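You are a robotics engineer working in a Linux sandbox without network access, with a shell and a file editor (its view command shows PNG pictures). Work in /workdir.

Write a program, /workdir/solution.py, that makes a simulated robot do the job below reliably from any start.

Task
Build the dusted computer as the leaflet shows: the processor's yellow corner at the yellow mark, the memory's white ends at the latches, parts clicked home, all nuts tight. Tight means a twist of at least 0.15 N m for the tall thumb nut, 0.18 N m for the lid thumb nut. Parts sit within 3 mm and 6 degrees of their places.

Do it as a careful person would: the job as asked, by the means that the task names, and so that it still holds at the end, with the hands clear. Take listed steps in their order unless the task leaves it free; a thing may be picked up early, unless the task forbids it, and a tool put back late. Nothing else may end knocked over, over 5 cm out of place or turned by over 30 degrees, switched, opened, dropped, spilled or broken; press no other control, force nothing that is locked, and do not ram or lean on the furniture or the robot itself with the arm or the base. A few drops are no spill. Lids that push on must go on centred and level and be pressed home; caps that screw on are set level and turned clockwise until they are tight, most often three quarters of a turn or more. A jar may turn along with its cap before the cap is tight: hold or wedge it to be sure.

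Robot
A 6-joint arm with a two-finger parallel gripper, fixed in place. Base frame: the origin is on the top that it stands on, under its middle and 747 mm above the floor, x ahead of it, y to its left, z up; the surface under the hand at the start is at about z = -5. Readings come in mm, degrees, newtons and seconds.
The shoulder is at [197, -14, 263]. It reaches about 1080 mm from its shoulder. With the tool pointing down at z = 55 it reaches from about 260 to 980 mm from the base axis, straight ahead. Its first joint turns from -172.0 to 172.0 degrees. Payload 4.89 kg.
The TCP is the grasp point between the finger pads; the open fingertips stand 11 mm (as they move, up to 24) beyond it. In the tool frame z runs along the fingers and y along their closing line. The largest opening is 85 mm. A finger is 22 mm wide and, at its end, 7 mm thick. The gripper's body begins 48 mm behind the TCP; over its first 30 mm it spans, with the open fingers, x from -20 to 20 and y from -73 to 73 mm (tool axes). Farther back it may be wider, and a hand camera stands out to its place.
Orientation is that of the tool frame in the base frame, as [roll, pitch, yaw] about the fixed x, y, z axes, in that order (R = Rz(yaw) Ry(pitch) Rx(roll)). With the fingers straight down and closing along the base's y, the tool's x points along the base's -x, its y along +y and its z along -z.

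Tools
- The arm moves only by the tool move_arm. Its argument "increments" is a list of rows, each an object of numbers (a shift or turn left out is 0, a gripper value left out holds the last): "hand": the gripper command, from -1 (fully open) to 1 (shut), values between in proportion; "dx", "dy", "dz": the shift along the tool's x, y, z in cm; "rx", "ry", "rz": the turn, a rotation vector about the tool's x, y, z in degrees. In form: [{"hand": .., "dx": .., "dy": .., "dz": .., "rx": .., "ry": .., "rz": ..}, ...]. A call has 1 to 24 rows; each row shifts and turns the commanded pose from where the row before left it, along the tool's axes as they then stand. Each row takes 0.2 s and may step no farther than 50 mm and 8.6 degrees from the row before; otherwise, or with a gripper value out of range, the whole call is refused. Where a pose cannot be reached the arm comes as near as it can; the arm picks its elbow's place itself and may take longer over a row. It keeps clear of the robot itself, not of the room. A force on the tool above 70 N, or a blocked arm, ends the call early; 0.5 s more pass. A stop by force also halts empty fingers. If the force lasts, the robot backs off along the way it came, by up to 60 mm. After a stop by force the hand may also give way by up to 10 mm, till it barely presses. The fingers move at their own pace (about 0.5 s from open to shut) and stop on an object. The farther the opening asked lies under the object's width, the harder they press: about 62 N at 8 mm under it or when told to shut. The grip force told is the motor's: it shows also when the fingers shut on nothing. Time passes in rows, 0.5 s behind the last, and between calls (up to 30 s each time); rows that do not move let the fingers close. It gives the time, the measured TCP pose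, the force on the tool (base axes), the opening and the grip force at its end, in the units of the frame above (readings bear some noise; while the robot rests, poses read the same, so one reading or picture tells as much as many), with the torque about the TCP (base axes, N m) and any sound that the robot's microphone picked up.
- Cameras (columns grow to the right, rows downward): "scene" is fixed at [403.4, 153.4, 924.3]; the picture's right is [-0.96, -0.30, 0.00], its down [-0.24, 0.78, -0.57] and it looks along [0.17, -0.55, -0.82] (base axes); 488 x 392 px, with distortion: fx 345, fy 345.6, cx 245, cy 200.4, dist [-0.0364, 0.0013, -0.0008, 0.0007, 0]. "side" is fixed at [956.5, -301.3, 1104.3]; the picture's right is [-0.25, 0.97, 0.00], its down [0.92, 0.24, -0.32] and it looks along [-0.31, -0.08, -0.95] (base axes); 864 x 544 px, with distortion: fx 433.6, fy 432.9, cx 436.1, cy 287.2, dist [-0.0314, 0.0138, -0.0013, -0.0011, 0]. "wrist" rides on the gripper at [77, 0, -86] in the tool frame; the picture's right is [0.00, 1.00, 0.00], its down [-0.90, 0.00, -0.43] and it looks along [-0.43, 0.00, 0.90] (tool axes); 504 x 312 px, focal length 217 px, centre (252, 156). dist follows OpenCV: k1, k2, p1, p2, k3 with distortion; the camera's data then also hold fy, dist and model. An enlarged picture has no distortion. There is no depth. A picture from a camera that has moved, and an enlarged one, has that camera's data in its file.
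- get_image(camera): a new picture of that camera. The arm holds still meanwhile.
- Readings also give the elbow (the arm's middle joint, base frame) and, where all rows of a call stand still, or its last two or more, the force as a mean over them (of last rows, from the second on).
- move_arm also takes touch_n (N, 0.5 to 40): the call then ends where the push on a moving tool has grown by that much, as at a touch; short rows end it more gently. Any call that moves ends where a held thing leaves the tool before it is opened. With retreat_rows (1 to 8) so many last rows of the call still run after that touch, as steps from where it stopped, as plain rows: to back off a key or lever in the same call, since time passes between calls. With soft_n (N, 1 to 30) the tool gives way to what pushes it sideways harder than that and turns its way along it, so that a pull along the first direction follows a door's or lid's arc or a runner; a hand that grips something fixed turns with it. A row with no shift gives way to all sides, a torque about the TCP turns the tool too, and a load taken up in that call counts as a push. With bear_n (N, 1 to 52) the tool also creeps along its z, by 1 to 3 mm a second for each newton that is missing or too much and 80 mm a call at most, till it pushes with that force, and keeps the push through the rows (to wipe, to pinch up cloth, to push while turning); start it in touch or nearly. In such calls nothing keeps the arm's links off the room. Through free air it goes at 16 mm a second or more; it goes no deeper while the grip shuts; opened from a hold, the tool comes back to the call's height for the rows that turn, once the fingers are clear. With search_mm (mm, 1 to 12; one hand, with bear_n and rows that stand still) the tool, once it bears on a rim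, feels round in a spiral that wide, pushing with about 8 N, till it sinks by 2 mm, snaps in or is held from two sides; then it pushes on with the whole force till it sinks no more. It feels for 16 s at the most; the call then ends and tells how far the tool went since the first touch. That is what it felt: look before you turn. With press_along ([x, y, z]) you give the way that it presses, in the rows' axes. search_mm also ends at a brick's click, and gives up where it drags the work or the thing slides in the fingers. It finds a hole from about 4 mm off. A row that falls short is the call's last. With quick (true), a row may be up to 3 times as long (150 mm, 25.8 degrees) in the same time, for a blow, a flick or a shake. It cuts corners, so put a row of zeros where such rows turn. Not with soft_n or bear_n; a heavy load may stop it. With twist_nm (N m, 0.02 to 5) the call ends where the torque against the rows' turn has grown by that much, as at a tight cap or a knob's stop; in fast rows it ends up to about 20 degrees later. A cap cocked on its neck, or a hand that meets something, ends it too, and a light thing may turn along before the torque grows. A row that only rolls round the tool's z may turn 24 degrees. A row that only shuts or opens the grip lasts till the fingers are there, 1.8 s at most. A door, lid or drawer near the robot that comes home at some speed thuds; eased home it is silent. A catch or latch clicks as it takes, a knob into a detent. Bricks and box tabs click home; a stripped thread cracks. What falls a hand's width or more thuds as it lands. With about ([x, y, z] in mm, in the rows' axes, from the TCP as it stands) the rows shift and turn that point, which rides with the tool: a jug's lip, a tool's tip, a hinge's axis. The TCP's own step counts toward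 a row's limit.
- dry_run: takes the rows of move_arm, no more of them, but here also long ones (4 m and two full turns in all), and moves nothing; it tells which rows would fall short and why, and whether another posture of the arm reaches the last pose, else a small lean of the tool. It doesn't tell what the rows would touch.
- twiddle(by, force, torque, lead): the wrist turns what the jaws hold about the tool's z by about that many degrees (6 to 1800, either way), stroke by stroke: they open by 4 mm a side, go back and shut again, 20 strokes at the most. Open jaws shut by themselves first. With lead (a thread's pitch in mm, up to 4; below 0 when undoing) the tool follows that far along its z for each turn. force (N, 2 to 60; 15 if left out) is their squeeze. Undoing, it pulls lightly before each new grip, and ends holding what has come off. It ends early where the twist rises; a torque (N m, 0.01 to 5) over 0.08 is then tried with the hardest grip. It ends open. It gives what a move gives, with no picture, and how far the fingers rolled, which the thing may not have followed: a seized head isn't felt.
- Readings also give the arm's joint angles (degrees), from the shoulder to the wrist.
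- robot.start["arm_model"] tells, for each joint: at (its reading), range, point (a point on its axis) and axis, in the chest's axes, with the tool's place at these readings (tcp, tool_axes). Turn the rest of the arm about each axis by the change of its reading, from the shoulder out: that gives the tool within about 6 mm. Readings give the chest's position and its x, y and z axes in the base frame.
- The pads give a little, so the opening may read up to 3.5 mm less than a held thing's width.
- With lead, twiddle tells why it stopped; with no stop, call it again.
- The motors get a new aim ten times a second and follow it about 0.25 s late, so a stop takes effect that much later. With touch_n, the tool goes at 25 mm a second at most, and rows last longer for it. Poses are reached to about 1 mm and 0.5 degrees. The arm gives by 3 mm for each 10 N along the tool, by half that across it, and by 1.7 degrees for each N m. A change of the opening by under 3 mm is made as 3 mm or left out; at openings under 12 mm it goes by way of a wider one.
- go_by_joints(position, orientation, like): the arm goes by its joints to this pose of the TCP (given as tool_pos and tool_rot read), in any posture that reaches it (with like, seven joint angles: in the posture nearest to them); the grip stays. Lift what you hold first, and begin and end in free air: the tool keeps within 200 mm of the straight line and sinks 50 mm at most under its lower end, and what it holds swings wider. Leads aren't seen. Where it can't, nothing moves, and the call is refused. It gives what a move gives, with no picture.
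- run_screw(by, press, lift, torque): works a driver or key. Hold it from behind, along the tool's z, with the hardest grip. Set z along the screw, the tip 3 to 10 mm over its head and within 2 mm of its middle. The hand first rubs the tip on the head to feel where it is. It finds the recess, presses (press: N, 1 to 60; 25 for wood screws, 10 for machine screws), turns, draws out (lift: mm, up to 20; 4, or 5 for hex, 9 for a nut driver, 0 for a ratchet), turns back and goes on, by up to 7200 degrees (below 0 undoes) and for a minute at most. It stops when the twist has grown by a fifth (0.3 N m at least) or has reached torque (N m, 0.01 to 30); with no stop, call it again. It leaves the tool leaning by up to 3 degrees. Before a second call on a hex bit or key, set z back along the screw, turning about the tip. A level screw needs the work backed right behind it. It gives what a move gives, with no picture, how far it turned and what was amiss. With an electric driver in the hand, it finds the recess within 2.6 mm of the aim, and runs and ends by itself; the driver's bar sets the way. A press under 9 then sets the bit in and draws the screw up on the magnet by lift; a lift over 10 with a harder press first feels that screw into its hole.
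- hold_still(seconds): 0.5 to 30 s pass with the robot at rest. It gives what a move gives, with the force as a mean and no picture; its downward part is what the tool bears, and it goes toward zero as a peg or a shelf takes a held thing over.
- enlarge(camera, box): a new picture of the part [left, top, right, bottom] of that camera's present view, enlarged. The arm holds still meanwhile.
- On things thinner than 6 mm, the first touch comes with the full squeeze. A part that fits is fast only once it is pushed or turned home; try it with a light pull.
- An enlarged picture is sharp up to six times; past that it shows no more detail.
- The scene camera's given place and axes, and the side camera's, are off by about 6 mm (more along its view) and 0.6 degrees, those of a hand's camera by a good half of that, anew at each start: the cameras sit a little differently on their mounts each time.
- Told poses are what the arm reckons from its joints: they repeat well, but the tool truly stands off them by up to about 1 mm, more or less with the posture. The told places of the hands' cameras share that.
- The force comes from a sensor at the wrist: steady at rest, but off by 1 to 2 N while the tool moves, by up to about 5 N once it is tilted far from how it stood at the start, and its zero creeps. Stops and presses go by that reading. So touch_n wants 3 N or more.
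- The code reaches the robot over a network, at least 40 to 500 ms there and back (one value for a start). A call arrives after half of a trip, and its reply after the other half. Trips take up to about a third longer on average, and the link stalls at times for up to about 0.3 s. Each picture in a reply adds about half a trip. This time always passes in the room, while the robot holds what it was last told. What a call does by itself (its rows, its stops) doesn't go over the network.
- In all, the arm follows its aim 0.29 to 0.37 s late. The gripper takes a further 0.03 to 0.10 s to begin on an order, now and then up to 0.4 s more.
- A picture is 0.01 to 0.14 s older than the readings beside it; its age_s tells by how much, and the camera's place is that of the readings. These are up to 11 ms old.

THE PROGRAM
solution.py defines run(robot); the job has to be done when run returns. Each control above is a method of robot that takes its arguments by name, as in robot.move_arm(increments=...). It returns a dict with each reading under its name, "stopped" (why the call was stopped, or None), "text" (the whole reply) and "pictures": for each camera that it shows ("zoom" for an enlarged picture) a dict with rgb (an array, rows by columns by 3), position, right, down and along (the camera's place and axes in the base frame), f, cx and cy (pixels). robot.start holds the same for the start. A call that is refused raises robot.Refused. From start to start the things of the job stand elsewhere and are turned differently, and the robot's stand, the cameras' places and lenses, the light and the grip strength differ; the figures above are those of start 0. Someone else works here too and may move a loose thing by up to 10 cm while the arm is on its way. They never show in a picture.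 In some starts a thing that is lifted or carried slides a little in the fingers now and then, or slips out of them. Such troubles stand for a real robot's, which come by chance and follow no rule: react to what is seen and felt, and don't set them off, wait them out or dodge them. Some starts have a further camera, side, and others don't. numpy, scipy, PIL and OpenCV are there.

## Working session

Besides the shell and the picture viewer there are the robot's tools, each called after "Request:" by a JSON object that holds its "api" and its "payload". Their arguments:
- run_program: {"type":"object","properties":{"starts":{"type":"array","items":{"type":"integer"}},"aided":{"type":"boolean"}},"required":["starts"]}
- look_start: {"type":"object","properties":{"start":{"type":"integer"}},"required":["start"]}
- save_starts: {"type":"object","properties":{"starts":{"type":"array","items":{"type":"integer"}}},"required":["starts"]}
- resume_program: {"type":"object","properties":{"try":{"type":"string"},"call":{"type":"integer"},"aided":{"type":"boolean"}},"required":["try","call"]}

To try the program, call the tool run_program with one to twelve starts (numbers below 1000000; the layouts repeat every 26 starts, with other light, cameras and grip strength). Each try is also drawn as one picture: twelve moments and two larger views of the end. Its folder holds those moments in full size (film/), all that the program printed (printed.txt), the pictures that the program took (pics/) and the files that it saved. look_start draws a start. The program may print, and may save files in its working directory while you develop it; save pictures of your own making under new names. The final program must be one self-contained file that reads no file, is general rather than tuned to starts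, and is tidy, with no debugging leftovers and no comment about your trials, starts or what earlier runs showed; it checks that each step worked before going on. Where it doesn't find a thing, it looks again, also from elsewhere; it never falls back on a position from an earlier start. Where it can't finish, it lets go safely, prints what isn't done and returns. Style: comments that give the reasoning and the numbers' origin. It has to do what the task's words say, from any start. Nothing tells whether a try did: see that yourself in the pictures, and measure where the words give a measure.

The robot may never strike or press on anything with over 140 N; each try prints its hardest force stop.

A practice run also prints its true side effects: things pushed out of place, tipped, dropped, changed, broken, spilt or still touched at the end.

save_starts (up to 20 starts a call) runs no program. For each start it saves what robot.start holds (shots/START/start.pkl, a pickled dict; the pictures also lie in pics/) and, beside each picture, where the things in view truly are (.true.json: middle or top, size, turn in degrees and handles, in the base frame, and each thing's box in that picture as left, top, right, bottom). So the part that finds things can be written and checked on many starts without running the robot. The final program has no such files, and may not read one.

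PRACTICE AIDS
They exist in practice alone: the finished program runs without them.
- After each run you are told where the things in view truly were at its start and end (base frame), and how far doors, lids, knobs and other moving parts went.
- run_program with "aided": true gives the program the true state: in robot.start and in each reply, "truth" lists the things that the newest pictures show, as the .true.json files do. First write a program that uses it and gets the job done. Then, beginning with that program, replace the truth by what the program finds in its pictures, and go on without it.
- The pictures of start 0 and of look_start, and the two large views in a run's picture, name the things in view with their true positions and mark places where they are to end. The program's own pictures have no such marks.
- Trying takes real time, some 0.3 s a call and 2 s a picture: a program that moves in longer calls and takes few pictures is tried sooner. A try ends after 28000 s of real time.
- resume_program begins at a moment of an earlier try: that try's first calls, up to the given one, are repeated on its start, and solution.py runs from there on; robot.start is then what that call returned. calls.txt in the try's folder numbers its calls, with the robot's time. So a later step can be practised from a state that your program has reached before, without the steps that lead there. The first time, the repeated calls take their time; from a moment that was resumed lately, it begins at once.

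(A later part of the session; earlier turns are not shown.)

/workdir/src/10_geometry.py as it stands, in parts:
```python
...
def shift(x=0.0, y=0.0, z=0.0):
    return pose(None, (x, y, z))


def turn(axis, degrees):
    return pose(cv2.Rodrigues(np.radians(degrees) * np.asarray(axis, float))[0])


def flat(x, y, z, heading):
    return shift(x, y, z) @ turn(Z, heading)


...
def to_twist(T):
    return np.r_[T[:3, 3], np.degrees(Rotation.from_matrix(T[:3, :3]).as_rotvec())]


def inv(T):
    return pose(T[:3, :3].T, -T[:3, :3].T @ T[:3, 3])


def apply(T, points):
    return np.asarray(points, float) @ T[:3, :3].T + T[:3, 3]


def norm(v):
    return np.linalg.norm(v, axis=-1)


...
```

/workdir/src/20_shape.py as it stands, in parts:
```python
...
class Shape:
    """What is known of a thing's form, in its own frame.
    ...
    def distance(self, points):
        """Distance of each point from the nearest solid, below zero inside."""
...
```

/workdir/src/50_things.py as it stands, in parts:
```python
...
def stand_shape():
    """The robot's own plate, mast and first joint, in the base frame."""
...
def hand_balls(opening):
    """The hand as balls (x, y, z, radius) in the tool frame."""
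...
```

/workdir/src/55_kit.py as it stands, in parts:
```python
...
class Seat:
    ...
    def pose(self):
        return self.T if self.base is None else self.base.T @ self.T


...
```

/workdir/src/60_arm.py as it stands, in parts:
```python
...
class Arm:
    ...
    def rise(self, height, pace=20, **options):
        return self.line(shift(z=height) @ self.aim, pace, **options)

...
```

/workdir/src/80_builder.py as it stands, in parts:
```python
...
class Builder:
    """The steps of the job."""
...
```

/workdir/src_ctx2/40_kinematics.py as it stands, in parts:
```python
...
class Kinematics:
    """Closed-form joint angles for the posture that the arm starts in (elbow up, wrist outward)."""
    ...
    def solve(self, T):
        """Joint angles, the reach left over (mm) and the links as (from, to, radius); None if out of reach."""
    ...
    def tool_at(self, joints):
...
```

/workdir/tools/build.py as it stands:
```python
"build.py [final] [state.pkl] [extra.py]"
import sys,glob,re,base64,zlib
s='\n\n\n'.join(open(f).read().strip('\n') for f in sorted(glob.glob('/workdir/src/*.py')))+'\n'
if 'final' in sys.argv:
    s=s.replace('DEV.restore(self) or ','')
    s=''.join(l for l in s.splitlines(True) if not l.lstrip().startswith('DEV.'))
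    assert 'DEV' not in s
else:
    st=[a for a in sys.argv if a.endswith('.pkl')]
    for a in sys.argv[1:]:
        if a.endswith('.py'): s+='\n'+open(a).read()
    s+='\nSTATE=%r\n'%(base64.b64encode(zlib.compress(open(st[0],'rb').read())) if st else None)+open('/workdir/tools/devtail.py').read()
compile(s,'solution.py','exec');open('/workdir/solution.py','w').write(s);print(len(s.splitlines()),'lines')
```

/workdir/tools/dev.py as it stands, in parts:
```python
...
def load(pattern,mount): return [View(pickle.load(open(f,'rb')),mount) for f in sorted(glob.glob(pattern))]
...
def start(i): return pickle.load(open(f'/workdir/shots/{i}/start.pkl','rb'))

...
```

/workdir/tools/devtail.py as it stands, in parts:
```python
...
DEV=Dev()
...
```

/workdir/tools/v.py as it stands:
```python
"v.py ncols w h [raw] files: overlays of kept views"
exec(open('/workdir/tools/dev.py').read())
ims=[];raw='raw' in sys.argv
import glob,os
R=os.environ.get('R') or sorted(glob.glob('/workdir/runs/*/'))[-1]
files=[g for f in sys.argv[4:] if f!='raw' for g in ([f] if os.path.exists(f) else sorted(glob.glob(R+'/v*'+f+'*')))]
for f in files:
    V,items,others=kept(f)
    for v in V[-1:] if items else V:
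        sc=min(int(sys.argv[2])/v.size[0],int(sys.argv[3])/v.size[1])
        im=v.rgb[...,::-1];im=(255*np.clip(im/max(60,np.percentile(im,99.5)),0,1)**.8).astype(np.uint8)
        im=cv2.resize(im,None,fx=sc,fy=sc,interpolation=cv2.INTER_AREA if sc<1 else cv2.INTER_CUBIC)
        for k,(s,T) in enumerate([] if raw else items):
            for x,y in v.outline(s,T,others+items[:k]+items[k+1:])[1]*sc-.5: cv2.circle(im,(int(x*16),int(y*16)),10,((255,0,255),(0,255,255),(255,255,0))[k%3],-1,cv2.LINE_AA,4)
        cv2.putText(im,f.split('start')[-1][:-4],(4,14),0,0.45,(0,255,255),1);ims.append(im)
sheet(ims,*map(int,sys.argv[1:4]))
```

Request:
{"api": "run_program", "payload": {"starts": [3,8,11,17,20,24], "aided": true}}

```text
start 3: the program ran to its end; ended at 689 s after 615 calls; force stops 0; side effects: none; picture: runs/025_start3/film.png
truly, at the start (base frame, mm): computer frame middle [702.0, -343.0, 44.0], turned 174.0 degrees; processor middle [317.0, -385.0, 19.0], turned 168.0 degrees; heat sink middle [1008.0, -200.0, 7.0], turned -171.0 degrees; window lid middle [1014.0, -404.0, 6.0], turned 158.0 degrees; tall thumb nut middle [617.0, -190.0, 2.0], turned -89.0 degrees; tall thumb nut middle [537.0, -207.0, 2.0], turned -58.0 degrees; cooling fan middle [771.0, -151.0, -1.0], turned -123.0 degrees; memory stick middle [515.0, -387.0, 12.0], turned 168.0 degrees; memory stick middle [476.0, -378.0, 12.0], turned 168.0 degrees; network card middle [383.0, -358.0, 20.0], turned 78.0 degrees; power module middle [443.0, -139.0, -3.0], turned -112.0 degrees; solid state drive middle [433.0, -369.0, 30.0], turned 168.0 degrees; lid thumb nut middle [347.0, -193.0, -1.0], turned -11.0 degrees; lid thumb nut middle [361.0, -110.0, -1.0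], turned -151.0 degrees; parts holder middle [414.0, -365.0, 4.0], turned 168.0 degrees; leaflet middle [640.0, -615.0, 124.0], turned 171.0 degrees
truly, at the end (base frame, mm): computer frame middle [702.0, -343.0, 44.0], turned 174.0 degrees; processor middle [382.0, -398.0, 24.0], turned -57.0 degrees; heat sink middle [740.0, -363.0, 31.0], turned -156.0 degrees; window lid middle [863.0, -380.0, 59.0], turned 155.0 degrees; tall thumb nut middle [647.0, -106.0, 1.0], turned -47.0 degrees; tall thumb nut middle [707.0, -301.0, 17.0], turned -43.0 degrees; cooling fan middle [771.0, -151.0, -1.0], turned -123.0 degrees; memory stick middle [517.0, -387.0, 11.0], turned 168.0 degrees; memory stick middle [550.0, -370.0, 6.0], turned -12.0 degrees; network card middle [381.0, -358.0, 19.0], turned 78.0 degrees; power module middle [443.0, -139.0, -3.0], turned -112.0 degrees; solid state drive middle [609.0, -333.0, 40.0], turned 175.0 degrees; lid thumb nut middle [509.0, -348.0, 20.0], turned -89.0 degrees; lid thumb nut middle [422.0, -152.0, 10.0], turned -167.0 degrees; leaflet middle [640.0, -615.0, 124.0], turned 171.0 degrees; parts holder middle [414.0, -365.0, 4.0], turned 168.0 degrees

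start 8: the program ran to its end; ended at 698 s after 741 calls; force stops 0; side effects: none; picture: runs/025_start8/film.png
truly, at the start (base frame, mm): computer frame middle [261.0, 362.0, 42.0], turned 101.0 degrees; processor middle [187.0, 796.0, 18.0], turned 85.0 degrees; heat sink middle [458.0, 277.0, 6.0], turned 95.0 degrees; window lid middle [391.0, 40.0, 4.0], turned -111.0 degrees; tall thumb nut middle [442.0, 477.0, 1.0], turned -9.0 degrees; tall thumb nut middle [407.0, 587.0, 1.0], turned 27.0 degrees; cooling fan middle [474.0, 402.0, -3.0], turned 127.0 degrees; memory stick middle [211.0, 599.0, 10.0], turned 85.0 degrees; memory stick middle [214.0, 639.0, 10.0], turned 85.0 degrees; network card middle [222.0, 734.0, 18.0], turned -5.0 degrees; power module middle [121.0, 790.0, -4.0], turned 140.0 degrees; solid state drive middle [218.0, 683.0, 28.0], turned 85.0 degrees; lid thumb nut middle [369.0, 732.0, -2.0], turned -177.0 degrees; lid thumb nut middle [369.0, 790.0, -2.0], turned -55.0 degrees
truly, at the end (base frame, mm): computer frame middle [261.0, 362.0, 42.0], turned 101.0 degrees; processor middle [257.0, 329.0, 16.0], turned 92.0 degrees; heat sink middle [457.0, 276.0, 6.0], turned 96.0 degrees; window lid middle [261.0, 362.0, 106.0], turned -79.0 degrees; tall thumb nut middle [403.0, 422.0, 0.0], turned 87.0 degrees; tall thumb nut middle [350.0, 382.0, 17.0], turned -18.0 degrees; cooling fan middle [456.0, 276.0, 23.0], turned 96.0 degrees; memory stick middle [211.0, 599.0, 10.0], turned 85.0 degrees; memory stick middle [219.0, 351.0, 22.0], turned -116.0 degrees; network card middle [417.0, 394.0, 8.0], turned 120.0 degrees; power module middle [162.0, 567.0, 5.0], turned -94.0 degrees; solid state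 drive middle [248.0, 406.0, 18.0], turned 104.0 degrees; lid thumb nut middle [150.0, 464.0, 95.0], turned -175.0 degrees; lid thumb nut middle [372.0, 206.0, -2.0], turned -108.0 degrees; leaflet middle [-17.0, 450.0, 123.0], turned 95.0 degrees; parts holder middle [219.0, 703.0, 3.0], turned 85.0 degrees

start 11: the program ran to its end; ended at 282 s after 347 calls; force stops 0; side effects: none; picture: runs/025_start11/film.png
truly, at the start (base frame, mm): computer frame middle [605.0, -450.0, 51.0], turned -138.0 degrees; processor middle [281.0, -221.0, 26.0], turned 128.0 degrees; heat sink middle [915.0, -510.0, 14.0], turned -126.0 degrees; window lid middle [815.0, -717.0, 13.0], turned 137.0 degrees; tall thumb nut middle [598.0, -224.0, 9.0], turned -74.0 degrees; tall thumb nut middle [541.0, -145.0, 9.0], turned -2.0 degrees; cooling fan middle [671.0, -258.0, 6.0], turned -137.0 degrees; memory stick middle [433.0, -349.0, 19.0], turned 128.0 degrees; memory stick middle [408.0, -318.0, 19.0], turned 128.0 degrees; network card middle [349.0, -243.0, 27.0], turned 38.0 degrees; power module middle [427.0, 35.0, 4.0], turned -169.0 degrees; solid state drive middle [381.0, -283.0, 37.0], turned 128.0 degrees; lid thumb nut middle [474.0, -113.0, 6.0], turned 100.0 degrees; lid thumb nut middle [450.0, -55.0, 6.0], turned -92.0 degrees; parts holder middle [368.0, -267.0, 11.0], turned 128.0 degrees
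truly, at the end (base frame, mm): computer frame middle [605.0, -450.0, 51.0], turned -138.0 degrees; processor middle [646.0, -436.0, 22.0], turned -138.0 degrees; heat sink middle [916.0, -509.0, 14.0], turned -126.0 degrees; window lid middle [815.0, -717.0, 13.0], turned 137.0 degrees; tall thumb nut middle [625.0, -356.0, 25.0], turned 164.0 degrees; tall thumb nut middle [524.0, -324.0, 9.0], turned -147.0 degrees; cooling fan middle [671.0, -258.0, 6.0], turned -137.0 degrees; memory stick middle [433.0, -349.0, 19.0], turned 128.0 degrees; memory stick middle [408.0, -318.0, 19.0], turned 128.0 degrees; network card middle [349.0, -243.0, 27.0], turned 38.0 degrees; power module middle [427.0, 35.0, 4.0], turned -169.0 degrees; solid state drive middle [381.0, -283.0, 37.0], turned 128.0 degrees; lid thumb nut middle [474.0, -113.0, 6.0], turned 100.0 degrees; lid thumb nut middle [450.0, -55.0, 6.0], turned -92.0 degrees; parts holder middle [368.0, -267.0, 11.0], turned 128.0 degrees; leaflet middle [461.0, -709.0, 131.0], turned 140.0 degrees
                ^^^^^^^^
  File "solution.py", line 939, in lie
    return level(self.T @ inv(self.rest)) @ self.rest if self.lies_level else self.T
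                                                         ^^^^^^^^^^^^^^^
  File "solution.py", line 934, in lies_level
    return angle_between(self.rest[2, :3], self.T[2, :3]) < 5
                         ^^^^^^^^^
  File "solution.py", line 930, in rest
    return self.rests[self.rank(self.T)]
                      ~~~~~~~~~^^^^^^^^
  File "solution.py", line 926, in rank
    return int(np.argmax([rest[2, :3] @ T[2, :3] for rest in self.rests]))
                                        ~^^^^^^^
TypeError: 'NoneType' object is not subscriptable

start 17: the program ran to its end; ended at 779 s after 670 calls; force stops 0; side effects: none; picture: runs/025_start17/film.png
truly, at the start (base frame, mm): computer frame middle [721.0, -170.0, 46.0], turned 180.0 degrees; processor middle [330.0, -163.0, 21.0], turned 167.0 degrees; heat sink middle [1077.0, -11.0, 9.0], turned -139.0 degrees; window lid middle [1067.0, -190.0, 8.0], turned 176.0 degrees; tall thumb nut middle [552.0, 39.0, 4.0], turned 5.0 degrees; tall thumb nut middle [625.0, 1.0, 4.0], turned 84.0 degrees; cooling fan middle [911.0, 33.0, 1.0], turned 10.0 degrees; memory stick middle [528.0, -169.0, 14.0], turned 167.0 degrees; memory stick middle [489.0, -160.0, 14.0], turned 167.0 degrees; network card middle [396.0, -138.0, 22.0], turned 77.0 degrees; power module middle [452.0, 53.0, -1.0], turned 131.0 degrees; solid state drive middle [446.0, -150.0, 32.0], turned 167.0 degrees; lid thumb nut middle [361.0, 71.0, 1.0], turned 72.0 degrees; lid thumb nut middle [223.0, -72.0, -1.0], turned 73.0 degrees
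truly, at the end (base frame, mm): computer frame middle [721.0, -170.0, 46.0], turned 180.0 degrees; processor middle [315.0, -218.0, -4.0], turned 174.0 degrees; heat sink middle [1077.0, -11.0, 9.0], turned -139.0 degrees; window lid middle [1069.0, -191.0, 8.0], turned 175.0 degrees; tall thumb nut middle [767.0, -130.0, 19.0], turned 91.0 degrees; tall thumb nut middle [789.0, -209.0, 22.0], turned 166.0 degrees; cooling fan middle [911.0, 33.0, 1.0], turned 10.0 degrees; memory stick middle [686.0, -176.0, 22.0], turned 179.0 degrees; memory stick middle [715.0, -184.0, 19.0], turned 0.0 degrees; network card middle [362.0, -118.0, 18.0], turned 88.0 degrees; power module middle [783.0, -15.0, -1.0], turned 135.0 degrees; solid state drive middle [627.0, -170.0, 42.0], turned 180.0 degrees; lid thumb nut middle [601.0, -260.0, 98.0], turned 6.0 degrees; lid thumb nut middle [223.0, -73.0, -1.0], turned 71.0 degrees; leaflet middle [743.0, -471.0, 126.0], turned 172.0 degrees

start 20: the program ran to its end; ended at 702 s after 723 calls; force stops 0; side effects: none; picture: runs/025_start20/film.png
truly, at the start (base frame, mm): computer frame middle [722.0, -75.0, 47.0], turned 93.0 degrees; processor middle [317.0, -226.0, 22.0], turned -177.0 degrees; heat sink middle [901.0, 102.0, 10.0], turned 102.0 degrees; window lid middle [1016.0, -86.0, 9.0], turned -17.0 degrees; tall thumb nut middle [565.0, 24.0, 6.0], turned -109.0 degrees; tall thumb nut middle [526.0, -45.0, 6.0], turned 94.0 degrees; cooling fan middle [753.0, 110.0, 2.0], turned 107.0 degrees; memory stick middle [508.0, -175.0, 15.0], turned -177.0 degrees; memory stick middle [468.0, -177.0, 15.0], turned -177.0 degrees; network card middle [373.0, -183.0, 23.0], turned 93.0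 degrees; power module middle [452.0, -12.0, 1.0], turned -127.0 degrees; solid state drive middle [424.0, -180.0, 33.0], turned -177.0 degrees; lid thumb nut middle [515.0, 119.0, 1.0], turned 157.0 degrees; lid thumb nut middle [512.0, 15.0, 3.0], turned -74.0 degrees; parts holder middle [404.0, -181.0, 8.0], turned -177.0 degrees; leaflet middle [688.0, -393.0, 128.0], turned -169.0 degrees
truly, at the end (base frame, mm): computer frame middle [722.0, -75.0, 47.0], turned 93.0 degrees; processor middle [348.0, -258.0, 13.0], turned -173.0 degrees; heat sink middle [863.0, 43.0, 15.0], turned 102.0 degrees; window lid middle [723.0, -75.0, 111.0], turned -87.0 degrees; tall thumb nut middle [607.0, -43.0, 8.0], turned -130.0 degrees; tall thumb nut middle [596.0, -81.0, 5.0], turned 9.0 degrees; cooling fan middle [753.0, 110.0, 2.0], turned 107.0 degrees; memory stick middle [554.0, -169.0, -1.0], turned 8.0 degrees; memory stick middle [480.0, -177.0, 15.0], turned -129.0 degrees; network card middle [712.0, -176.0, 40.0], turned 96.0 degrees; power module middle [452.0, -12.0, 1.0], turned -127.0 degrees; solid state drive middle [552.0, -135.0, 10.0], turned -2.0 degrees; lid thumb nut middle [625.0, 39.0, 100.0], turned 139.0 degrees; lid thumb nut middle [605.0, -14.0, 9.0], turned 169.0 degrees; leaflet middle [688.0, -393.0, 128.0], turned -169.0 degrees; parts holder middle [404.0, -181.0, 8.0], turned -177.0 degrees

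start 24: the program ran to its end; ended at 8 s after 6 calls; force stops 0; side effects: none; picture: runs/025_start24/film.png
truly, at the start (base frame, mm): computer frame middle [358.0, -487.0, 50.0], turned -168.0 degrees; processor middle [288.0, -75.0, 25.0], turned 89.0 degrees; heat sink middle [554.0, -781.0, 13.0], turned -21.0 degrees; window lid middle [335.0, -878.0, 12.0], turned 25.0 degrees; tall thumb nut middle [498.0, -319.0, 9.0], turned 146.0 degrees; tall thumb nut middle [466.0, -243.0, 9.0], turned -29.0 degrees; cooling fan middle [516.0, -646.0, 5.0], turned 10.0 degrees; memory stick middle [325.0, -270.0, 18.0], turned 89.0 degrees; memory stick middle [325.0, -230.0, 18.0], turned 89.0 degrees; network card middle [327.0, -134.0, 26.0], turned -1.0 degrees; power module middle [532.0, -262.0, 3.0], turned 20.0 degrees; solid state drive middle [326.0, -186.0, 36.0], turned 89.0 degrees; lid thumb nut middle [501.0, -66.0, 5.0], turned 105.0 degrees; lid thumb nut middle [522.0, -129.0, 5.0], turned -149.0 degrees
truly, at the end (base frame, mm): computer frame middle [358.0, -487.0, 50.0], turned -168.0 degrees; processor middle [288.0, -75.0, 25.0], turned 89.0 degrees; heat sink middle [554.0, -781.0, 13.0], turned -21.0 degrees; window lid middle [335.0, -878.0, 12.0], turned 25.0 degrees; tall thumb nut middle [498.0, -319.0, 9.0], turned 146.0 degrees; tall thumb nut middle [466.0, -243.0, 9.0], turned -29.0 degrees; cooling fan middle [516.0, -646.0, 5.0], turned 10.0 degrees; memory stick middle [325.0, -270.0, 18.0], turned 89.0 degrees; memory stick middle [325.0, -230.0, 18.0], turned 89.0 degrees; network card middle [327.0, -134.0, 26.0], turned -1.0 degrees; power module middle [532.0, -262.0, 3.0], turned 20.0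 degrees; solid state drive middle [326.0, -186.0, 36.0], turned 89.0 degrees; lid thumb nut middle [501.0, -66.0, 5.0], turned 105.0 degrees; lid thumb nut middle [522.0, -129.0, 5.0], turned -149.0 degrees
)
    ~~~~~~~~~~~~~~~~~~~^^
  File "solution.py", line 1829, in work
    DEV.restore(self) or self.eyes.get_bearings()
                         ~~~~~~~~~~~~~~~~~~~~~~^^
  File "solution.py", line 1504, in get_bearings
    self.find_frame()
    ~~~~~~~~~~~~~~~^^
  File "solution.py", line 1456, in find_frame
    for view in self.surveys(places + [self.arm.tool[:3, 3]]):
                ~~~~~~~~~~~~^^^^^^^^^^^^^^^^^^^^^^^^^^^^^^^^^
  File "solution.py", line 1422, in surveys
    self.bench.travel(tools.pop(0))
    ~~~~~~~~~~~~~~~~~^^^^^^^^^^^^^^
  File "solution.py", line 1284, in travel
    raise Trouble("there is no free way for the arm")
<run_path>.Trouble: there is no free way for the arm
```

```bash
cd /workdir; for i in 3 8 11 17 20 24; do echo == $i; grep "TROUBLE\|end real\|calib\|hints" runs/025_start$i/log.txt | cut -c1-170; ls runs/025_start$i/d*.pkl 2>/dev/null | wc -l; done; grep " find " runs/025_start11/log.txt | cut -c1-150; head -5 runs/025_start24/log.txt
```

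```text
== 3
6 hints [[0.79 [704.82 -333.92]] [0.53 [701.41 -347.35]] [0.76 [704.85 -332.89]]]
102 calib frame <702.2 -342.8 -8.9|0.1 0.1 174.4> sup 0.88 12518 merit 0.00 err [0.08 0.26 -0.91] 7 [-0.90 -2.18 -0.99 -0.15 0.20 -0.37]
211 TROUBLE fan matmul: Input operand 0 does not have enough dimensions (has 0, gufunc core with signature (n?,k),(k,m?)->(n?,m?) requires 1)
334 TROUBLE power module a move was refused (row 1 steps farther than a row can; nothing moved)
451 TROUBLE memory stick the memory stick was not where it had been
457 TROUBLE network card the network card was not where it had been
615 end real 430.60
9
== 8
6 hints [[0.67 [266.95 358.90]] [0.78 [272.59 361.00]]]
78 calib frame <261.1 362.0 -9.4|0.0 0.1 100.8> sup 0.91 12424 merit 0.00 err [0.13 0.14 0.63] 7 [0.73 1.43 5.31 -0.10 0.17 -0.23]
160 TROUBLE heat sink there is no free way for the arm
515 TROUBLE memory stick the memory stick was not where it had been
741 end real 472.29
11
== 11
6 hints [[0.56 [600.07 -452.15]] [0.61 [602.88 -453.51]] [0.36 [581.64 -438.60]]]
114 calib frame <604.9 -449.2 -1.7|-0.0 -0.0 -137.9> sup 0.87 12427 merit 0.00 err [-0.12 0.79 -0.71] 7 [2.24 0.35 4.64 -0.33 -0.11 0.00]
238 TROUBLE fan matmul: Input operand 0 does not have enough dimensions (has 0, gufunc core with signature (n?,k),(k,m?)->(n?,m?) requires 1)
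347 end real 234.60
4
== 17
6 hints [[0.60 [707.96 -183.63]] [0.61 [723.85 -171.53]] [0.81 [715.25 -173.29]]]
71 calib frame <721.3 -169.6 -6.7|0.0 0.0 179.5> sup 0.90 12545 merit 0.00 err [0.27 0.44 -0.73] 7 [0.65 -4.03 1.83 -0.25 -0.10 0.62]
120 TROUBLE processor there is no free way for the arm
126 TROUBLE heat sink the heat sink was not where it had been
670 end real 482.24
10
== 20
6 hints [[0.70 [723.32 -77.26]] [0.67 [726.26 -73.84]] [0.87 [722.62 -70.01]]]
68 calib frame <721.8 -75.6 -4.4|-0.0 0.0 93.3> sup 0.91 12577 merit 0.00 err [-0.23 -0.62 0.56] 7 [-0.57 -6.64 -1.57 -0.26 -0.02 0.17]
186 TROUBLE fan matmul: Input operand 0 does not have enough dimensions (has 0, gufunc core with signature (n?,k),(k,m?)->(n?,m?) requires 1)
326 TROUBLE power module the power module was not where it had been
723 end real 443.41
11
== 24
6 hints [[0.73 [362.99 -489.57]] [0.73 [359.77 -488.61]] [0.79 [354.67 -480.79]]]
6 end real 15.74
0
39 find frame <604.7 -446.1 -5.0|-0.0 -0.0 -137.9> sup 0.51 1844 merit 0.42 err [-0.27 3.92 -3.97]
72 find holder <367.9 -271.9 4.1|0.0 -0.0 128.5> sup 0.75 703 merit 0.73 err [-0.10 -4.88 5.57]
72 find leaflet <460.7 -712.0 4.0|-0.0 0.0 140.4> sup 1.00 133 merit 0.98 err [-0.36 -3.00 5.54]
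125 find holder <368.3 -267.6 -1.7|0.0 -0.0 128.5> sup 0.66 702 merit 0.63 err [0.26 -0.62 -0.15]
125 find leaflet <461.3 -708.1 -1.7|-0.0 0.0 140.3> sup 1.00 133 merit 0.98 err [0.32 0.91 -0.20]
125 find heat sink <915.7 -510.0 -1.7|0.0 -0.0 54.0> sup 0.78 550 merit 0.75 err [0.71 0.02 -0.71]
125 find tall nut <601.9 -241.0 5.1|-0.0 -78.0 -74.7> sup 0.89 222 merit 0.89 err [-0.85 0.45 -0.02]
125 find tall nut <558.7 -145.7 5.1|-0.0 -78.0 -2.1> sup 0.71 205 merit 0.71 err [-0.34 -0.02 -0.02]
125 find fan <670.4 -257.6 -1.7|0.0 0.0 43.5> sup 0.89 428 merit 0.84 err [-0.59 0.44 -0.72]
125 find power module <456.2 -806.1 3.3|90.0 0.0 -156.7> sup 0.36 354 merit 0.24 err [22.06 -824.60 -0.71]
125 find lid <815.0 -716.7 -1.8|0.0 -0.0 137.2> sup 0.91 699 merit 0.88 err [-0.03 0.30 -0.75]
125 find lid nut <474.2 -112.4 -1.7|0.0 0.0 0.1> sup 0.96 172 merit 0.96 err [0.20 0.59 -0.22]
125 find lid nut <449.7 -55.0 -1.7|-0.0 -0.0 0.0> sup 0.91 173 merit 0.91 err [-0.34 -0.02 -0.21]
1   . hold_ 0 seconds=0.50 t1 <72.8 -434.7 265.8|180.0 0.1 179.8> F [0.10 -0.10 0.00] w 85.00 0.20
3   . move_ 9 t4 <73.1 -434.2 429.1|180.0 0.1 179.8> F [0.40 -0.40 -0.60] w 85.00 0.10
6 hints [[0.73 [362.99 -489.57]] [0.73 [359.77 -488.61]] [0.79 [354.67 -480.79]]]
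6 Traceback (most recent call last):
  File "solution.py", line 1930, in run
```

```bash
cd /workdir && for x in "3 334" "8 160" "17 120" "17 126" "20 326" "3 451" "3 457" "8 515"; do set -- $x; echo "== $x"; grep -B5 "^$2 TROUBLE" runs/025_start$1/log.txt | cut -c1-190; done; R=runs/025_start11 python3 tools/v.py 3 600 372 survey
```

```text
== 3 334
326   . move_ 21 t363 <289.5 -182.0 225.1|-179.9 30.2 -16.5> F [-0.60 -1.10 -0.80] w 85.10 0.10
329 refit power module <460.6 -146.1 -4.7|90.0 0.0 -111.9> sup 0.97 315 merit 0.93 err [0.86 -0.38 -1.71] by [-0.12 0.96 -0.80 -0.01 0.00 0.08]
330   . move_ 1 t366 <289.5 -181.9 225.0|180.0 30.1 -16.1> F [-0.70 -0.90 -0.50] w 59.10 0.00
331   . move_ 18 touch_n=6 t371 <289.1 -181.6 126.5|180.0 30.1 -16.1> F [-0.70 -1.30 -0.20] w 59.10 0.00 out of reach, approached as far as the arm can: row 11 (row 11: the arm would meet th
333 refit power module <460.5 -146.0 -4.5|90.0 0.0 -111.8> sup 0.90 628 merit 0.84 err [0.80 -0.28 -1.44] by [-0.08 -0.09 0.27 -0.03 -0.00 0.01]
334 TROUBLE power module a move was refused (row 1 steps farther than a row can; nothing moved)
== 8 160
153   . move_ 5 touch_n=6 t140 <-120.6 -180.0 57.0|179.9 -10.1 84.0> F [-0.00 -0.20 0.80] w 64.30 0.10
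156 refit heat sink <458.0 277.0 -9.4|-0.0 -0.0 95.1> sup 0.88 901 merit 0.82 err [-0.00 0.02 -0.43] by [-0.12 -0.02 0.11 -0.02 -0.01 0.03]
157   . move_ 7 touch_n=5 t144 <-120.8 -179.8 31.4|-179.7 -9.8 84.5> F [-0.00 -0.60 0.80] w 64.30 0.00
159   . move_ 1 t146 <-120.9 -179.9 31.6|-179.8 -9.7 84.5> F [0.70 0.80 1.80] w 52.00 50.50
160   . move_ 5 touch_n=8 t147 <-120.9 -176.8 25.0|0.0 0.2 -5.5> F [0.40 -0.20 -1.40] w 52.00 50.30
160 TROUBLE heat sink there is no free way for the arm
== 17 120
115   . move_ 3 t117 <390.7 -2.4 71.0|179.7 -13.1 76.9> F [0.20 -0.30 -0.70] w 47.90 0.00
116   . move_ 3 t119 <390.9 -2.7 71.0|-179.8 -13.0 76.6> F [0.20 -0.50 -0.60] w 47.90 0.00
117   . move_ 6 touch_n=5 t121 <391.0 -2.2 49.4|-179.8 -13.0 76.6> F [0.20 -0.40 -0.50] w 47.90 0.00
119   . move_ 1 t123 <391.1 -2.2 49.6|-179.9 -13.0 76.6> F [0.10 -0.40 -0.50] w 37.40 67.90
120   . move_ 5 touch_n=8 t125 <390.6 -2.6 49.4|-0.0 0.2 -13.3> F [0.80 -0.10 -0.90] w 37.40 68.00
120 TROUBLE processor there is no free way for the arm
== 17 126
121   . move_ 1 t127 <390.8 -2.1 73.9|-179.8 -13.0 76.6> F [0.40 -0.20 -0.70] w 47.50 0.10
122   . move_ 3 t128 <391.3 -2.3 134.7|-179.8 -13.0 76.6> F [0.40 -0.20 -0.50] w 47.50 0.00
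123   . move_ 22 t134 <-335.0 -141.1 96.2|180.0 29.7 41.2> F [-0.10 0.40 0.10] w 47.50 0.10
124   . move_ 1 t136 <-335.0 -140.8 95.9|180.0 29.8 41.2> F [0.20 0.40 0.30] w 85.30 0.10
126 refit heat sink <1081.2 -10.5 -8.7|0.0 -0.0 40.5> sup 0.53 506 merit 0.51 err [4.21 0.52 -2.66] by [4.29 0.32 -1.93 0.01 -0.02 -0.11]
126 TROUBLE heat sink the heat sink was not where it had been
== 20 326
321   . move_ 3 t313 <88.5 279.3 73.7|180.0 40.0 49.9> F [0.60 1.40 1.30] w 59.20 0.10 out of reach, approached as far as the arm can: row 1 (row 1: the arm would meet the robot's body; shor
322   . move_ 3 t314 <88.5 279.3 73.7|180.0 40.0 49.9> F [0.80 1.40 1.30] w 59.20 0.00 out of reach, approached as far as the arm can: row 1 (row 1: the arm would meet the robot's body; shor
323   . move_ 3 t314 <88.5 279.3 73.7|180.0 40.0 49.9> F [0.60 1.40 1.20] w 59.20 0.00 out of reach, approached as far as the arm can: row 1 (row 1: the arm would meet the robot's body; shor
324   . move_ 3 t315 <88.5 279.3 73.7|180.0 39.9 49.9> F [0.50 1.50 1.20] w 59.20 0.00 out of reach, approached as far as the arm can: row 1 (row 1: the arm would meet the robot's body; shor
326   . move_ 1 t317 <88.5 279.3 73.7|180.0 39.9 49.9> F [0.60 1.00 1.10] w 0.00 51.10
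326 TROUBLE power module the power module was not where it had been
== 3 451
442   . move_ 7 t497 <190.0 -108.9 185.0|-179.9 -5.1 -168.7> F [-0.70 -1.10 -0.40] w 85.10 0.00
446   . move_ 24 t504 <178.2 14.9 153.9|-179.7 1.1 15.0> F [-0.30 -0.70 0.10] w 85.10 0.10
447   . move_ 9 t507 <181.7 61.8 138.2|-179.9 -0.1 83.6> F [-0.00 -0.60 0.30] w 85.10 0.10
448 refit holder <413.7 -365.1 -8.8|-0.0 -0.0 167.8> sup 0.87 541 merit 0.72 err [-0.26 -0.12 -0.34] by [-0.03 0.02 -0.24 -0.01 0.01 0.05]
451 refit memory stick <515.4 -386.8 -5.9|-0.0 -0.7 167.9> sup 0.51 92 merit 0.51 err [-1.44 0.11 -0.87] by [0.08 -0.17 -0.03 0.00 -0.70 0.03]
451 TROUBLE memory stick the memory stick was not where it had been
== 3 457
451 TROUBLE memory stick the memory stick was not where it had been
452   . move_ 3 t511 <181.5 62.2 198.2|-179.8 -0.1 83.5> F [-0.10 -0.80 -0.20] w 85.10 0.00
453   . move_ 23 t516 <314.9 46.7 130.2|179.9 0.2 -96.9> F [-0.60 -0.50 0.40] w 85.10 0.00
454 refit holder <414.0 -364.9 -8.0|0.0 0.0 167.8> sup 0.88 524 merit 0.67 err [-0.02 0.11 0.45] by [-0.19 -0.27 0.79 0.00 0.01 -0.05]
457 refit network card <385.3 -358.0 -5.0|-0.6 -0.0 77.6> sup 0.41 138 merit 0.14 err [4.00 0.08 0.95] by [0.68 -0.48 0.00 -0.63 0.00 -0.18]
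457 TROUBLE network card the network card was not where it had been
== 8 515
506   . move_ 7 t472 <-124.2 -84.3 190.2|180.0 -4.7 -30.8> F [-0.70 -1.30 0.20] w 85.30 0.00
510   . move_ 24 t478 <114.8 -72.5 158.7|179.5 1.4 160.0> F [0.10 -0.90 -0.20] w 85.30 0.10
511   . move_ 12 t481 <242.1 3.8 118.5|179.8 0.2 -105.1> F [-0.50 -0.10 -0.20] w 85.30 0.00
512 refit holder <219.6 700.8 -8.5|0.0 0.0 85.5> sup 0.87 496 merit 0.87 err [0.57 -2.16 1.00] by [-2.16 -0.26 0.32 -0.00 -0.00 -0.18]
515 refit memory stick <212.3 597.1 -5.5|0.0 0.4 85.6> sup 0.46 87 merit 0.40 err [1.27 -1.80 1.52] by [-0.00 -0.78 -0.01 -0.00 0.36 0.05]
515 TROUBLE memory stick the memory stick was not where it had been
```

View /workdir/out/m.png

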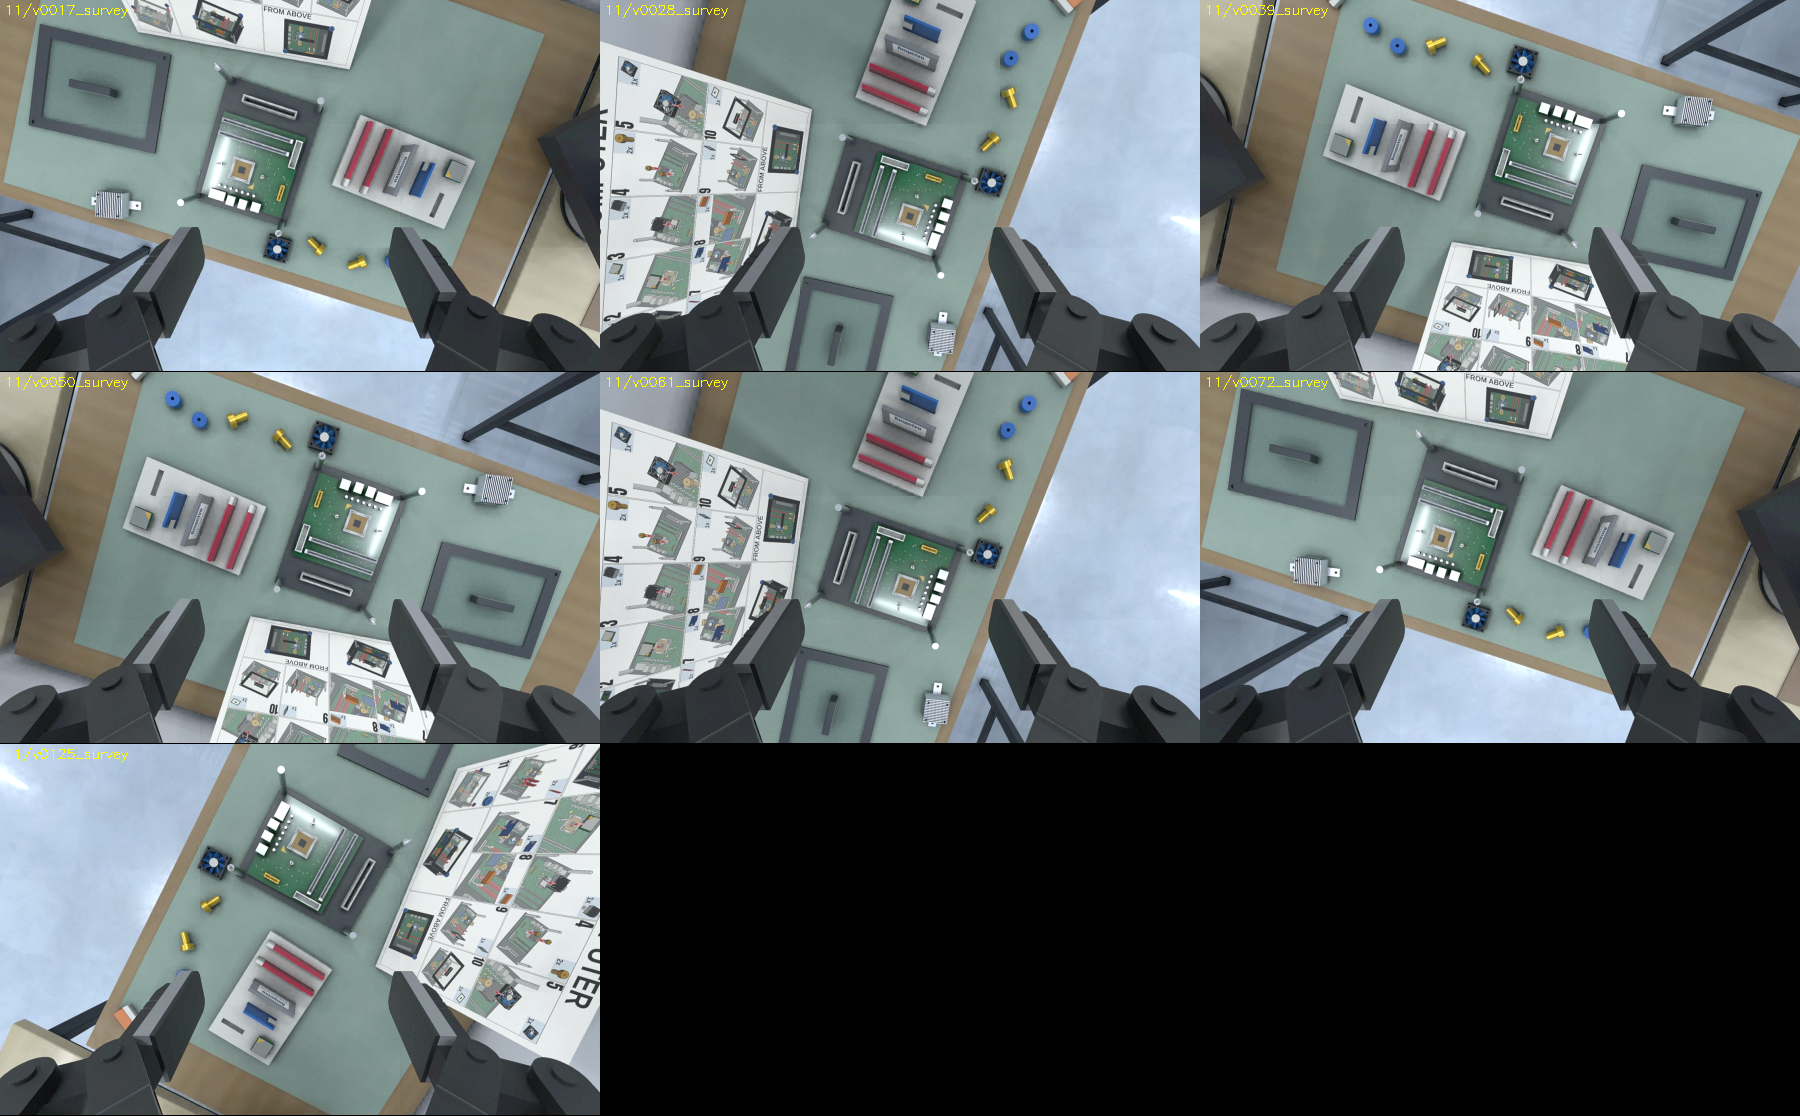

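```bash
cd /workdir && grep -h "out of reach" runs/025_start*/log.txt | cut -c1-600 | awk 'NR<=3'; grep -c "out of reach" runs/025_start*/log.txt; python3 -c "
import pickle
s=pickle.load(open('shots/0/start.pkl','rb'));print(s.keys());print(s['arm_model'])"; grep -rh -A8 "dry" runs/00*/printed.txt | head -20
```

```text
304   . move_ 21 touch_n=6 t298 <88.5 279.2 73.7|180.0 40.0 49.9> F [0.60 1.40 1.20] w 59.20 0.00 out of reach, approached as far as the arm can: row 19 (row 19: the arm would meet the robot's body; short by 7.0 mm and 0.0 degrees)
308   . move_ 3 t300 <88.5 279.3 73.7|180.0 40.0 49.9> F [0.80 1.40 1.10] w 59.20 0.10 out of reach, approached as far as the arm can: row 1 (row 1: the arm would meet the robot's body; short by 25.0 mm and 0.0 degrees)
309   . move_ 3 t301 <88.5 279.3 73.7|180.0 40.0 49.9> F [0.70 1.60 1.30] w 59.20 0.00 out of reach, approached as far as the arm can: row 1 (row 1: the arm would meet the robot's body; short by 25.0 mm and 0.0 degrees)
runs/025_start11/log.txt:0
runs/025_start17/log.txt:0
runs/025_start20/log.txt:18
runs/025_start24/log.txt:0
runs/025_start3/log.txt:1
runs/025_start8/log.txt:0
dict_keys(['stopped', 'text', 'time', 'tool_pos', 'tool_rot', 'ft_force', 'ft_torque', 'grip_width', 'grasp_force', 'joint angles', 'elbow', 'chest position', 'chest axes', 'pictures', 'arm_model'])
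{'at': [-96.0, -10.01, 0.0, 119.86, 109.83, 89.98, -96.0], 'range': [[-170.0, 170.0], [-95.0, 112.0], [0.0, 0.0], [2.0, 164.0], [-66.0, 273.0], [-170.0, 170.0], [-175.0, 175.0]], 'point': [[60.0, 0.0, 0.0], [197.2, -14.4, 0.0], [197.2, -14.4, 0.0], [74.7, 72.7, 418.6], [36.1, -293.9, 285.5], [162.4, -307.2, 285.5], [152.0, -406.6, 185.4]], 'axis': [[0.0, 0.0, 1.0], [0.9945, -0.1045, 0.0], [0.0, 0.0, 0.0], [0.9945, -0.1045, 0.0], [-0.9945, 0.1045, 0.0], [0.1045, 0.9945, 0.0003], [0.0003, 0.0003, -1.0]], 'slides': [False, False, False, False, False, False, False], 'tcp': [152.1, -406.6, 43.4], 'tool_axes': [[-1.0, 0.0, -0.0003], [0.0, 1.0, 0.0003], [0.0003, 0.0003, -1.0]]}
```

```bash
cd /workdir && cat > exp/dry.py <<'EOF'
def work(self):
    a=self.arm;rng=np.random.default_rng(1);out=[]
    a.rise(150)
    while len(out)<500:
        r,b=rng.uniform(200,560),np.radians(rng.uniform(-100,70))
        tilt=turn(Z,rng.uniform(0,360))
        T=shift(60+r*np.cos(b),r*np.sin(b),330)@tilt@turn(Y,rng.uniform(0,70))@inv(tilt)@turn(Z,rng.uniform(0,360))@turn(X,180)
        if a.kinematics.solve(T) is None or a.kinematics.solve(shift(z=-320)@T) is None: continue
        mid=a.kinematics.tool_at((a.kinematics.solve(T)[0]+a.kinematics.solve(a.aim)[0])/2)
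        leg=[a.aim,mid,T]+[shift(z=-20*k)@T for k in range(1,17)]
        steps=[to_twist(inv(p)@q)*(0.1,0.1,0.1,1,1,1) for p,q in itertools.pairwise(leg)]
        try: t=a.robot.dry_run(increments=[dict(zip(("dx","dy","dz","rx","ry","rz"),s.tolist())) for s in steps])['text']
        except a.robot.Refused as e: t='REF'+str(e)
        out.append((T,t))
        if time.time()-DEV.t0>400: break
    pickle.dump(out,open('dry.pkl','wb'))
Builder.work=work
EOF
python3 tools/build.py exp/dry.py
```

```text
1922 lines
```

Request:
{"api": "run_program", "payload": {"starts": [0], "aided": true}}

```text
start 0: the program ran to its end; ended at 155 s after 503 calls; force stops 0; side effects: none; picture: runs/026_start0/film.png
truly, at the start (base frame, mm): computer frame middle [602.0, -449.0, 47.0], turned 127.0 degrees; processor middle [290.0, -174.0, 22.0], turned 133.0 degrees; heat sink middle [782.0, -345.0, 10.0], turned -52.0 degrees; window lid middle [843.0, -692.0, 9.0], turned 127.0 degrees; tall thumb nut middle [547.0, -182.0, 6.0], turned -175.0 degrees; tall thumb nut middle [598.0, -137.0, 6.0], turned 117.0 degrees; cooling fan middle [913.0, -514.0, 2.0], turned -162.0 degrees; memory stick middle [451.0, -289.0, 15.0], turned 133.0 degrees; memory stick middle [424.0, -259.0, 15.0], turned 133.0 degrees; network card middle [359.0, -190.0, 23.0], turned 43.0 degrees; power module middle [522.0, -114.0, 1.0], turned 109.0 degrees; solid state drive middle [394.0, -227.0, 33.0], turned 133.0 degrees; lid thumb nut middle [500.0, -36.0, 3.0], turned 118.0 degrees; lid thumb nut middle [450.0, -83.0, 3.0], turned -10.0 degrees; leaflet middle [374.0, -582.0, 128.0], turned 138.0 degrees; parts holder middle [380.0, -213.0, 8.0], turned 133.0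 degrees
truly, at the end (base frame, mm): computer frame middle [602.0, -449.0, 47.0], turned 127.0 degrees; processor middle [290.0, -174.0, 22.0], turned 133.0 degrees; heat sink middle [782.0, -345.0, 10.0], turned -52.0 degrees; window lid middle [843.0, -692.0, 9.0], turned 127.0 degrees; tall thumb nut middle [547.0, -182.0, 6.0], turned -175.0 degrees; tall thumb nut middle [598.0, -137.0, 6.0], turned 117.0 degrees; cooling fan middle [913.0, -514.0, 2.0], turned -162.0 degrees; memory stick middle [451.0, -289.0, 15.0], turned 133.0 degrees; memory stick middle [424.0, -259.0, 15.0], turned 133.0 degrees; network card middle [359.0, -190.0, 23.0], turned 43.0 degrees; power module middle [522.0, -114.0, 1.0], turned 109.0 degrees; solid state drive middle [394.0, -227.0, 33.0], turned 133.0 degrees; lid thumb nut middle [500.0, -36.0, 3.0], turned 118.0 degrees; lid thumb nut middle [450.0, -83.0, 3.0], turned -10.0 degrees
```

```bash
cd /workdir && python3 - <<'EOF'
import pickle,re,collections
o=pickle.load(open('runs/026_start0/dry.pkl','rb'))
print(len(o))
for T,t in o[:5]: print(t[:600],'\n--')
print(collections.Counter(r for T,t in o for r in set(re.findall(r'row \d+: ([^;]*);',t))))
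EOF
```

```text
500
every row is in reach 
--
would fall short: row 2, 3, 4, 5, 6 (row 2: the arm would meet the robot's body; short by 54.0 mm and 13.0 degrees; another posture of the arm reaches the last pose) 
--
every row is in reach 
--
would fall short: row 13, 14, 15, 16, 17, 18 (row 13: the arm would meet the robot's body; short by 8.0 mm and 0.0 degrees; no clear posture reaches the last pose from here; it does with the tool turned by [-1.0, 15.0, -2.0] degrees about the base axes) 
--
would fall short: row 16, 17, 18 (row 16: the arm would meet the robot's body; short by 5.0 mm and 0.0 degrees; no clear posture reaches the last pose from here; it does with the tool turned by [5.0, -3.0, 14.0] degrees about the base axes) 
--
Counter({"the arm would meet the robot's body": 120})
```

```bash
cd /workdir && cat > tools/selfc.py <<'EOF'
exec(open('/workdir/tools/dev.py').read())
import re
K=Kinematics(start(0));S=stand_shape()
o=pickle.load(open('runs/026_start0/dry.pkl','rb'))
def seg(a,b): return np.linspace(a,b,25)
def feats(T):
    q,sp,L=K.solve(T);hb=hand_balls(85);H=np.c_[apply(T,hb[:,:3]),hb[:,3]]
    B={n:np.c_[seg(a,b),np.full(25,r)] for n,(a,b,r) in zip(('up','fore','w1','w2','w3'),L)};B['hand']=H[:-2];B['cam']=H[-2:]
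    f={}
    for n,b in B.items():
        for m,sol in zip(('plate','mast','base'),S.solids):
            s=Shape(1);s.solids=[sol];f[n+'-'+m]=(s.distance(b[:,:3])-b[:,3]).min()
    for n,m in [(n,'up') for n in('w1','w2','w3','hand','cam')]+[(n,'fore') for n in('w3','hand','cam')]:
        f[n+'-'+m]=(norm(B[n][:,None,:3]-B[m][:,:3])-B[n][:,None,3]-B[m][:,3]).min()
    return f,q
ok,bad=[],[]
for T,t in o:
    m=re.match(r'would fall short: row ([\d, ]+)',t);F=[int(x) for x in m[1].split(',')] if m else []
    if t.startswith('REF') or F and F[0]<=2: continue
    for k in range(17):
        P=shift(z=-20*k)@T
        if K.solve(P) is None: break
        if k+2 in F: bad.append((*feats(P),P,t));break
        ok.append(feats(P))
lo={k:min(f[k] for f,q in ok) for k in ok[0][0]}
print(len(ok),len(bad),{k:round(v) for k,v in lo.items()})
import collections
C=collections.defaultdict(list)
for f,q,P,t in bad:
    k=min((k for k in f if not k.startswith('up')),key=lambda k:f[k]-max(lo[k],-100) if lo[k]<70 else 999);C[k].append(round(f[k]))
for k in C: print(k,round(lo[k]),sorted(C[k]))
EOF
python3 tools/selfc.py
```

```text
7114 67 {'up-plate': 101, 'up-mast': 76, 'up-base': -6, 'fore-plate': 18, 'fore-mast': -30, 'fore-base': -3, 'w1-plate': 11, 'w1-mast': -19, 'w1-base': 1, 'w2-plate': 8, 'w2-mast': 113, 'w2-base': 45, 'w3-plate': 9, 'w3-mast': 109, 'w3-base': 67, 'hand-plate': -5, 'hand-mast': 55, 'hand-base': 55, 'cam-plate': 1, 'cam-mast': 66, 'cam-base': 12, 'w1-up': 33, 'w2-up': 18, 'w3-up': 36, 'hand-up': 25, 'cam-up': 42, 'w3-fore': 7, 'hand-fore': 1, 'cam-fore': -17}
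w1-mast -19 [-19, 13]
fore-plate 18 [7, 8, 8, 9, 13, 14, 14, 18, 20, 45]
fore-mast -30 [-30, -29, -25, -19, -15, -10]
w1-up 33 [27, 27, 27, 28, 29, 29, 30, 31, 31, 31, 32, 33, 36, 37, 39]
hand-plate -5 [-14, -12, -10, -10, -9, -7, -3, -3, 1]
w3-fore 7 [12]
w3-up 36 [34, 42]
fore-base -3 [-12, -12, -10, -10, -8, -5, -4]
w1-base 1 [-12, -9, -9, -8, -3, -3]
w2-base 45 [34, 34, 39, 41]
w1-plate 11 [20]
cam-plate 1 [-19]
hand-up 25 [20, 25]
w2-up 18 [18]
```

```bash
cd /workdir && sed -i 's/^ok,bad=\[\],\[\]/#CUT\nok,bad=[],[]/' tools/selfc.py && cat > /tmp/t.py <<'EOF'
exec(open('/workdir/tools/selfc.py').read().split('#CUT')[0])
def P(x,y,z,*e): return pose(Rotation.from_euler('xyz',e,degrees=True).as_matrix(),(x,y,z))
for n,T in (('3',flat(702.2,-342.8,-8.9,174.4)@P(289.1,-181.6,126.5,180,30.1,-16.1)),('20',flat(721.8,-75.6,-4.4,93.3)@P(88.5,279.3,73.7,180,40,49.9)),('24',P(73.1,-434.2,429.1,180,0,180)),('17cpu',flat(721.3,-169.6,-6.7,179.5)@P(390.8,-2.1,73.9,-179.8,-13.0,76.6)),('8sink',flat(261.1,362,-9.4,100.8)@P(-120.8,-179.8,56.4,-179.7,-9.8,84.5))):
    f,q=feats(T);print(n,q,{k:round(v) for k,v in f.items() if v<60 and k[:2]!='up'})
EOF
python3 /tmp/t.py; grep -h " way" runs/025_start17/log.txt | head -2
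```

```text
3 [-48.2   16.12   0.   159.14 202.68  77.07 -23.33] {'fore-base': 20, 'w1-base': 28, 'w1-up': 38, 'w2-up': 27}
20 [-10.39  46.92   0.   156.78 240.63 106.61  20.83] {'fore-base': 28, 'w1-base': 31, 'w1-up': 53, 'w2-up': 51, 'w3-up': 49, 'w3-fore': 56}
24 [-106.25  -10.66    0.    102.09   91.43   90.   -106.25] {'fore-mast': 1, 'w1-mast': 45}
17cpu [ -47.63   14.02    0.    155.62  177.12  100.67 -124.45] {'fore-base': 38, 'w1-base': 51, 'w1-up': 60, 'w2-up': 46}
8sink [ 17.76  28.54   0.   120.   138.9   88.19  12.28] {}
120 TROUBLE processor there is no free way for the arm
```

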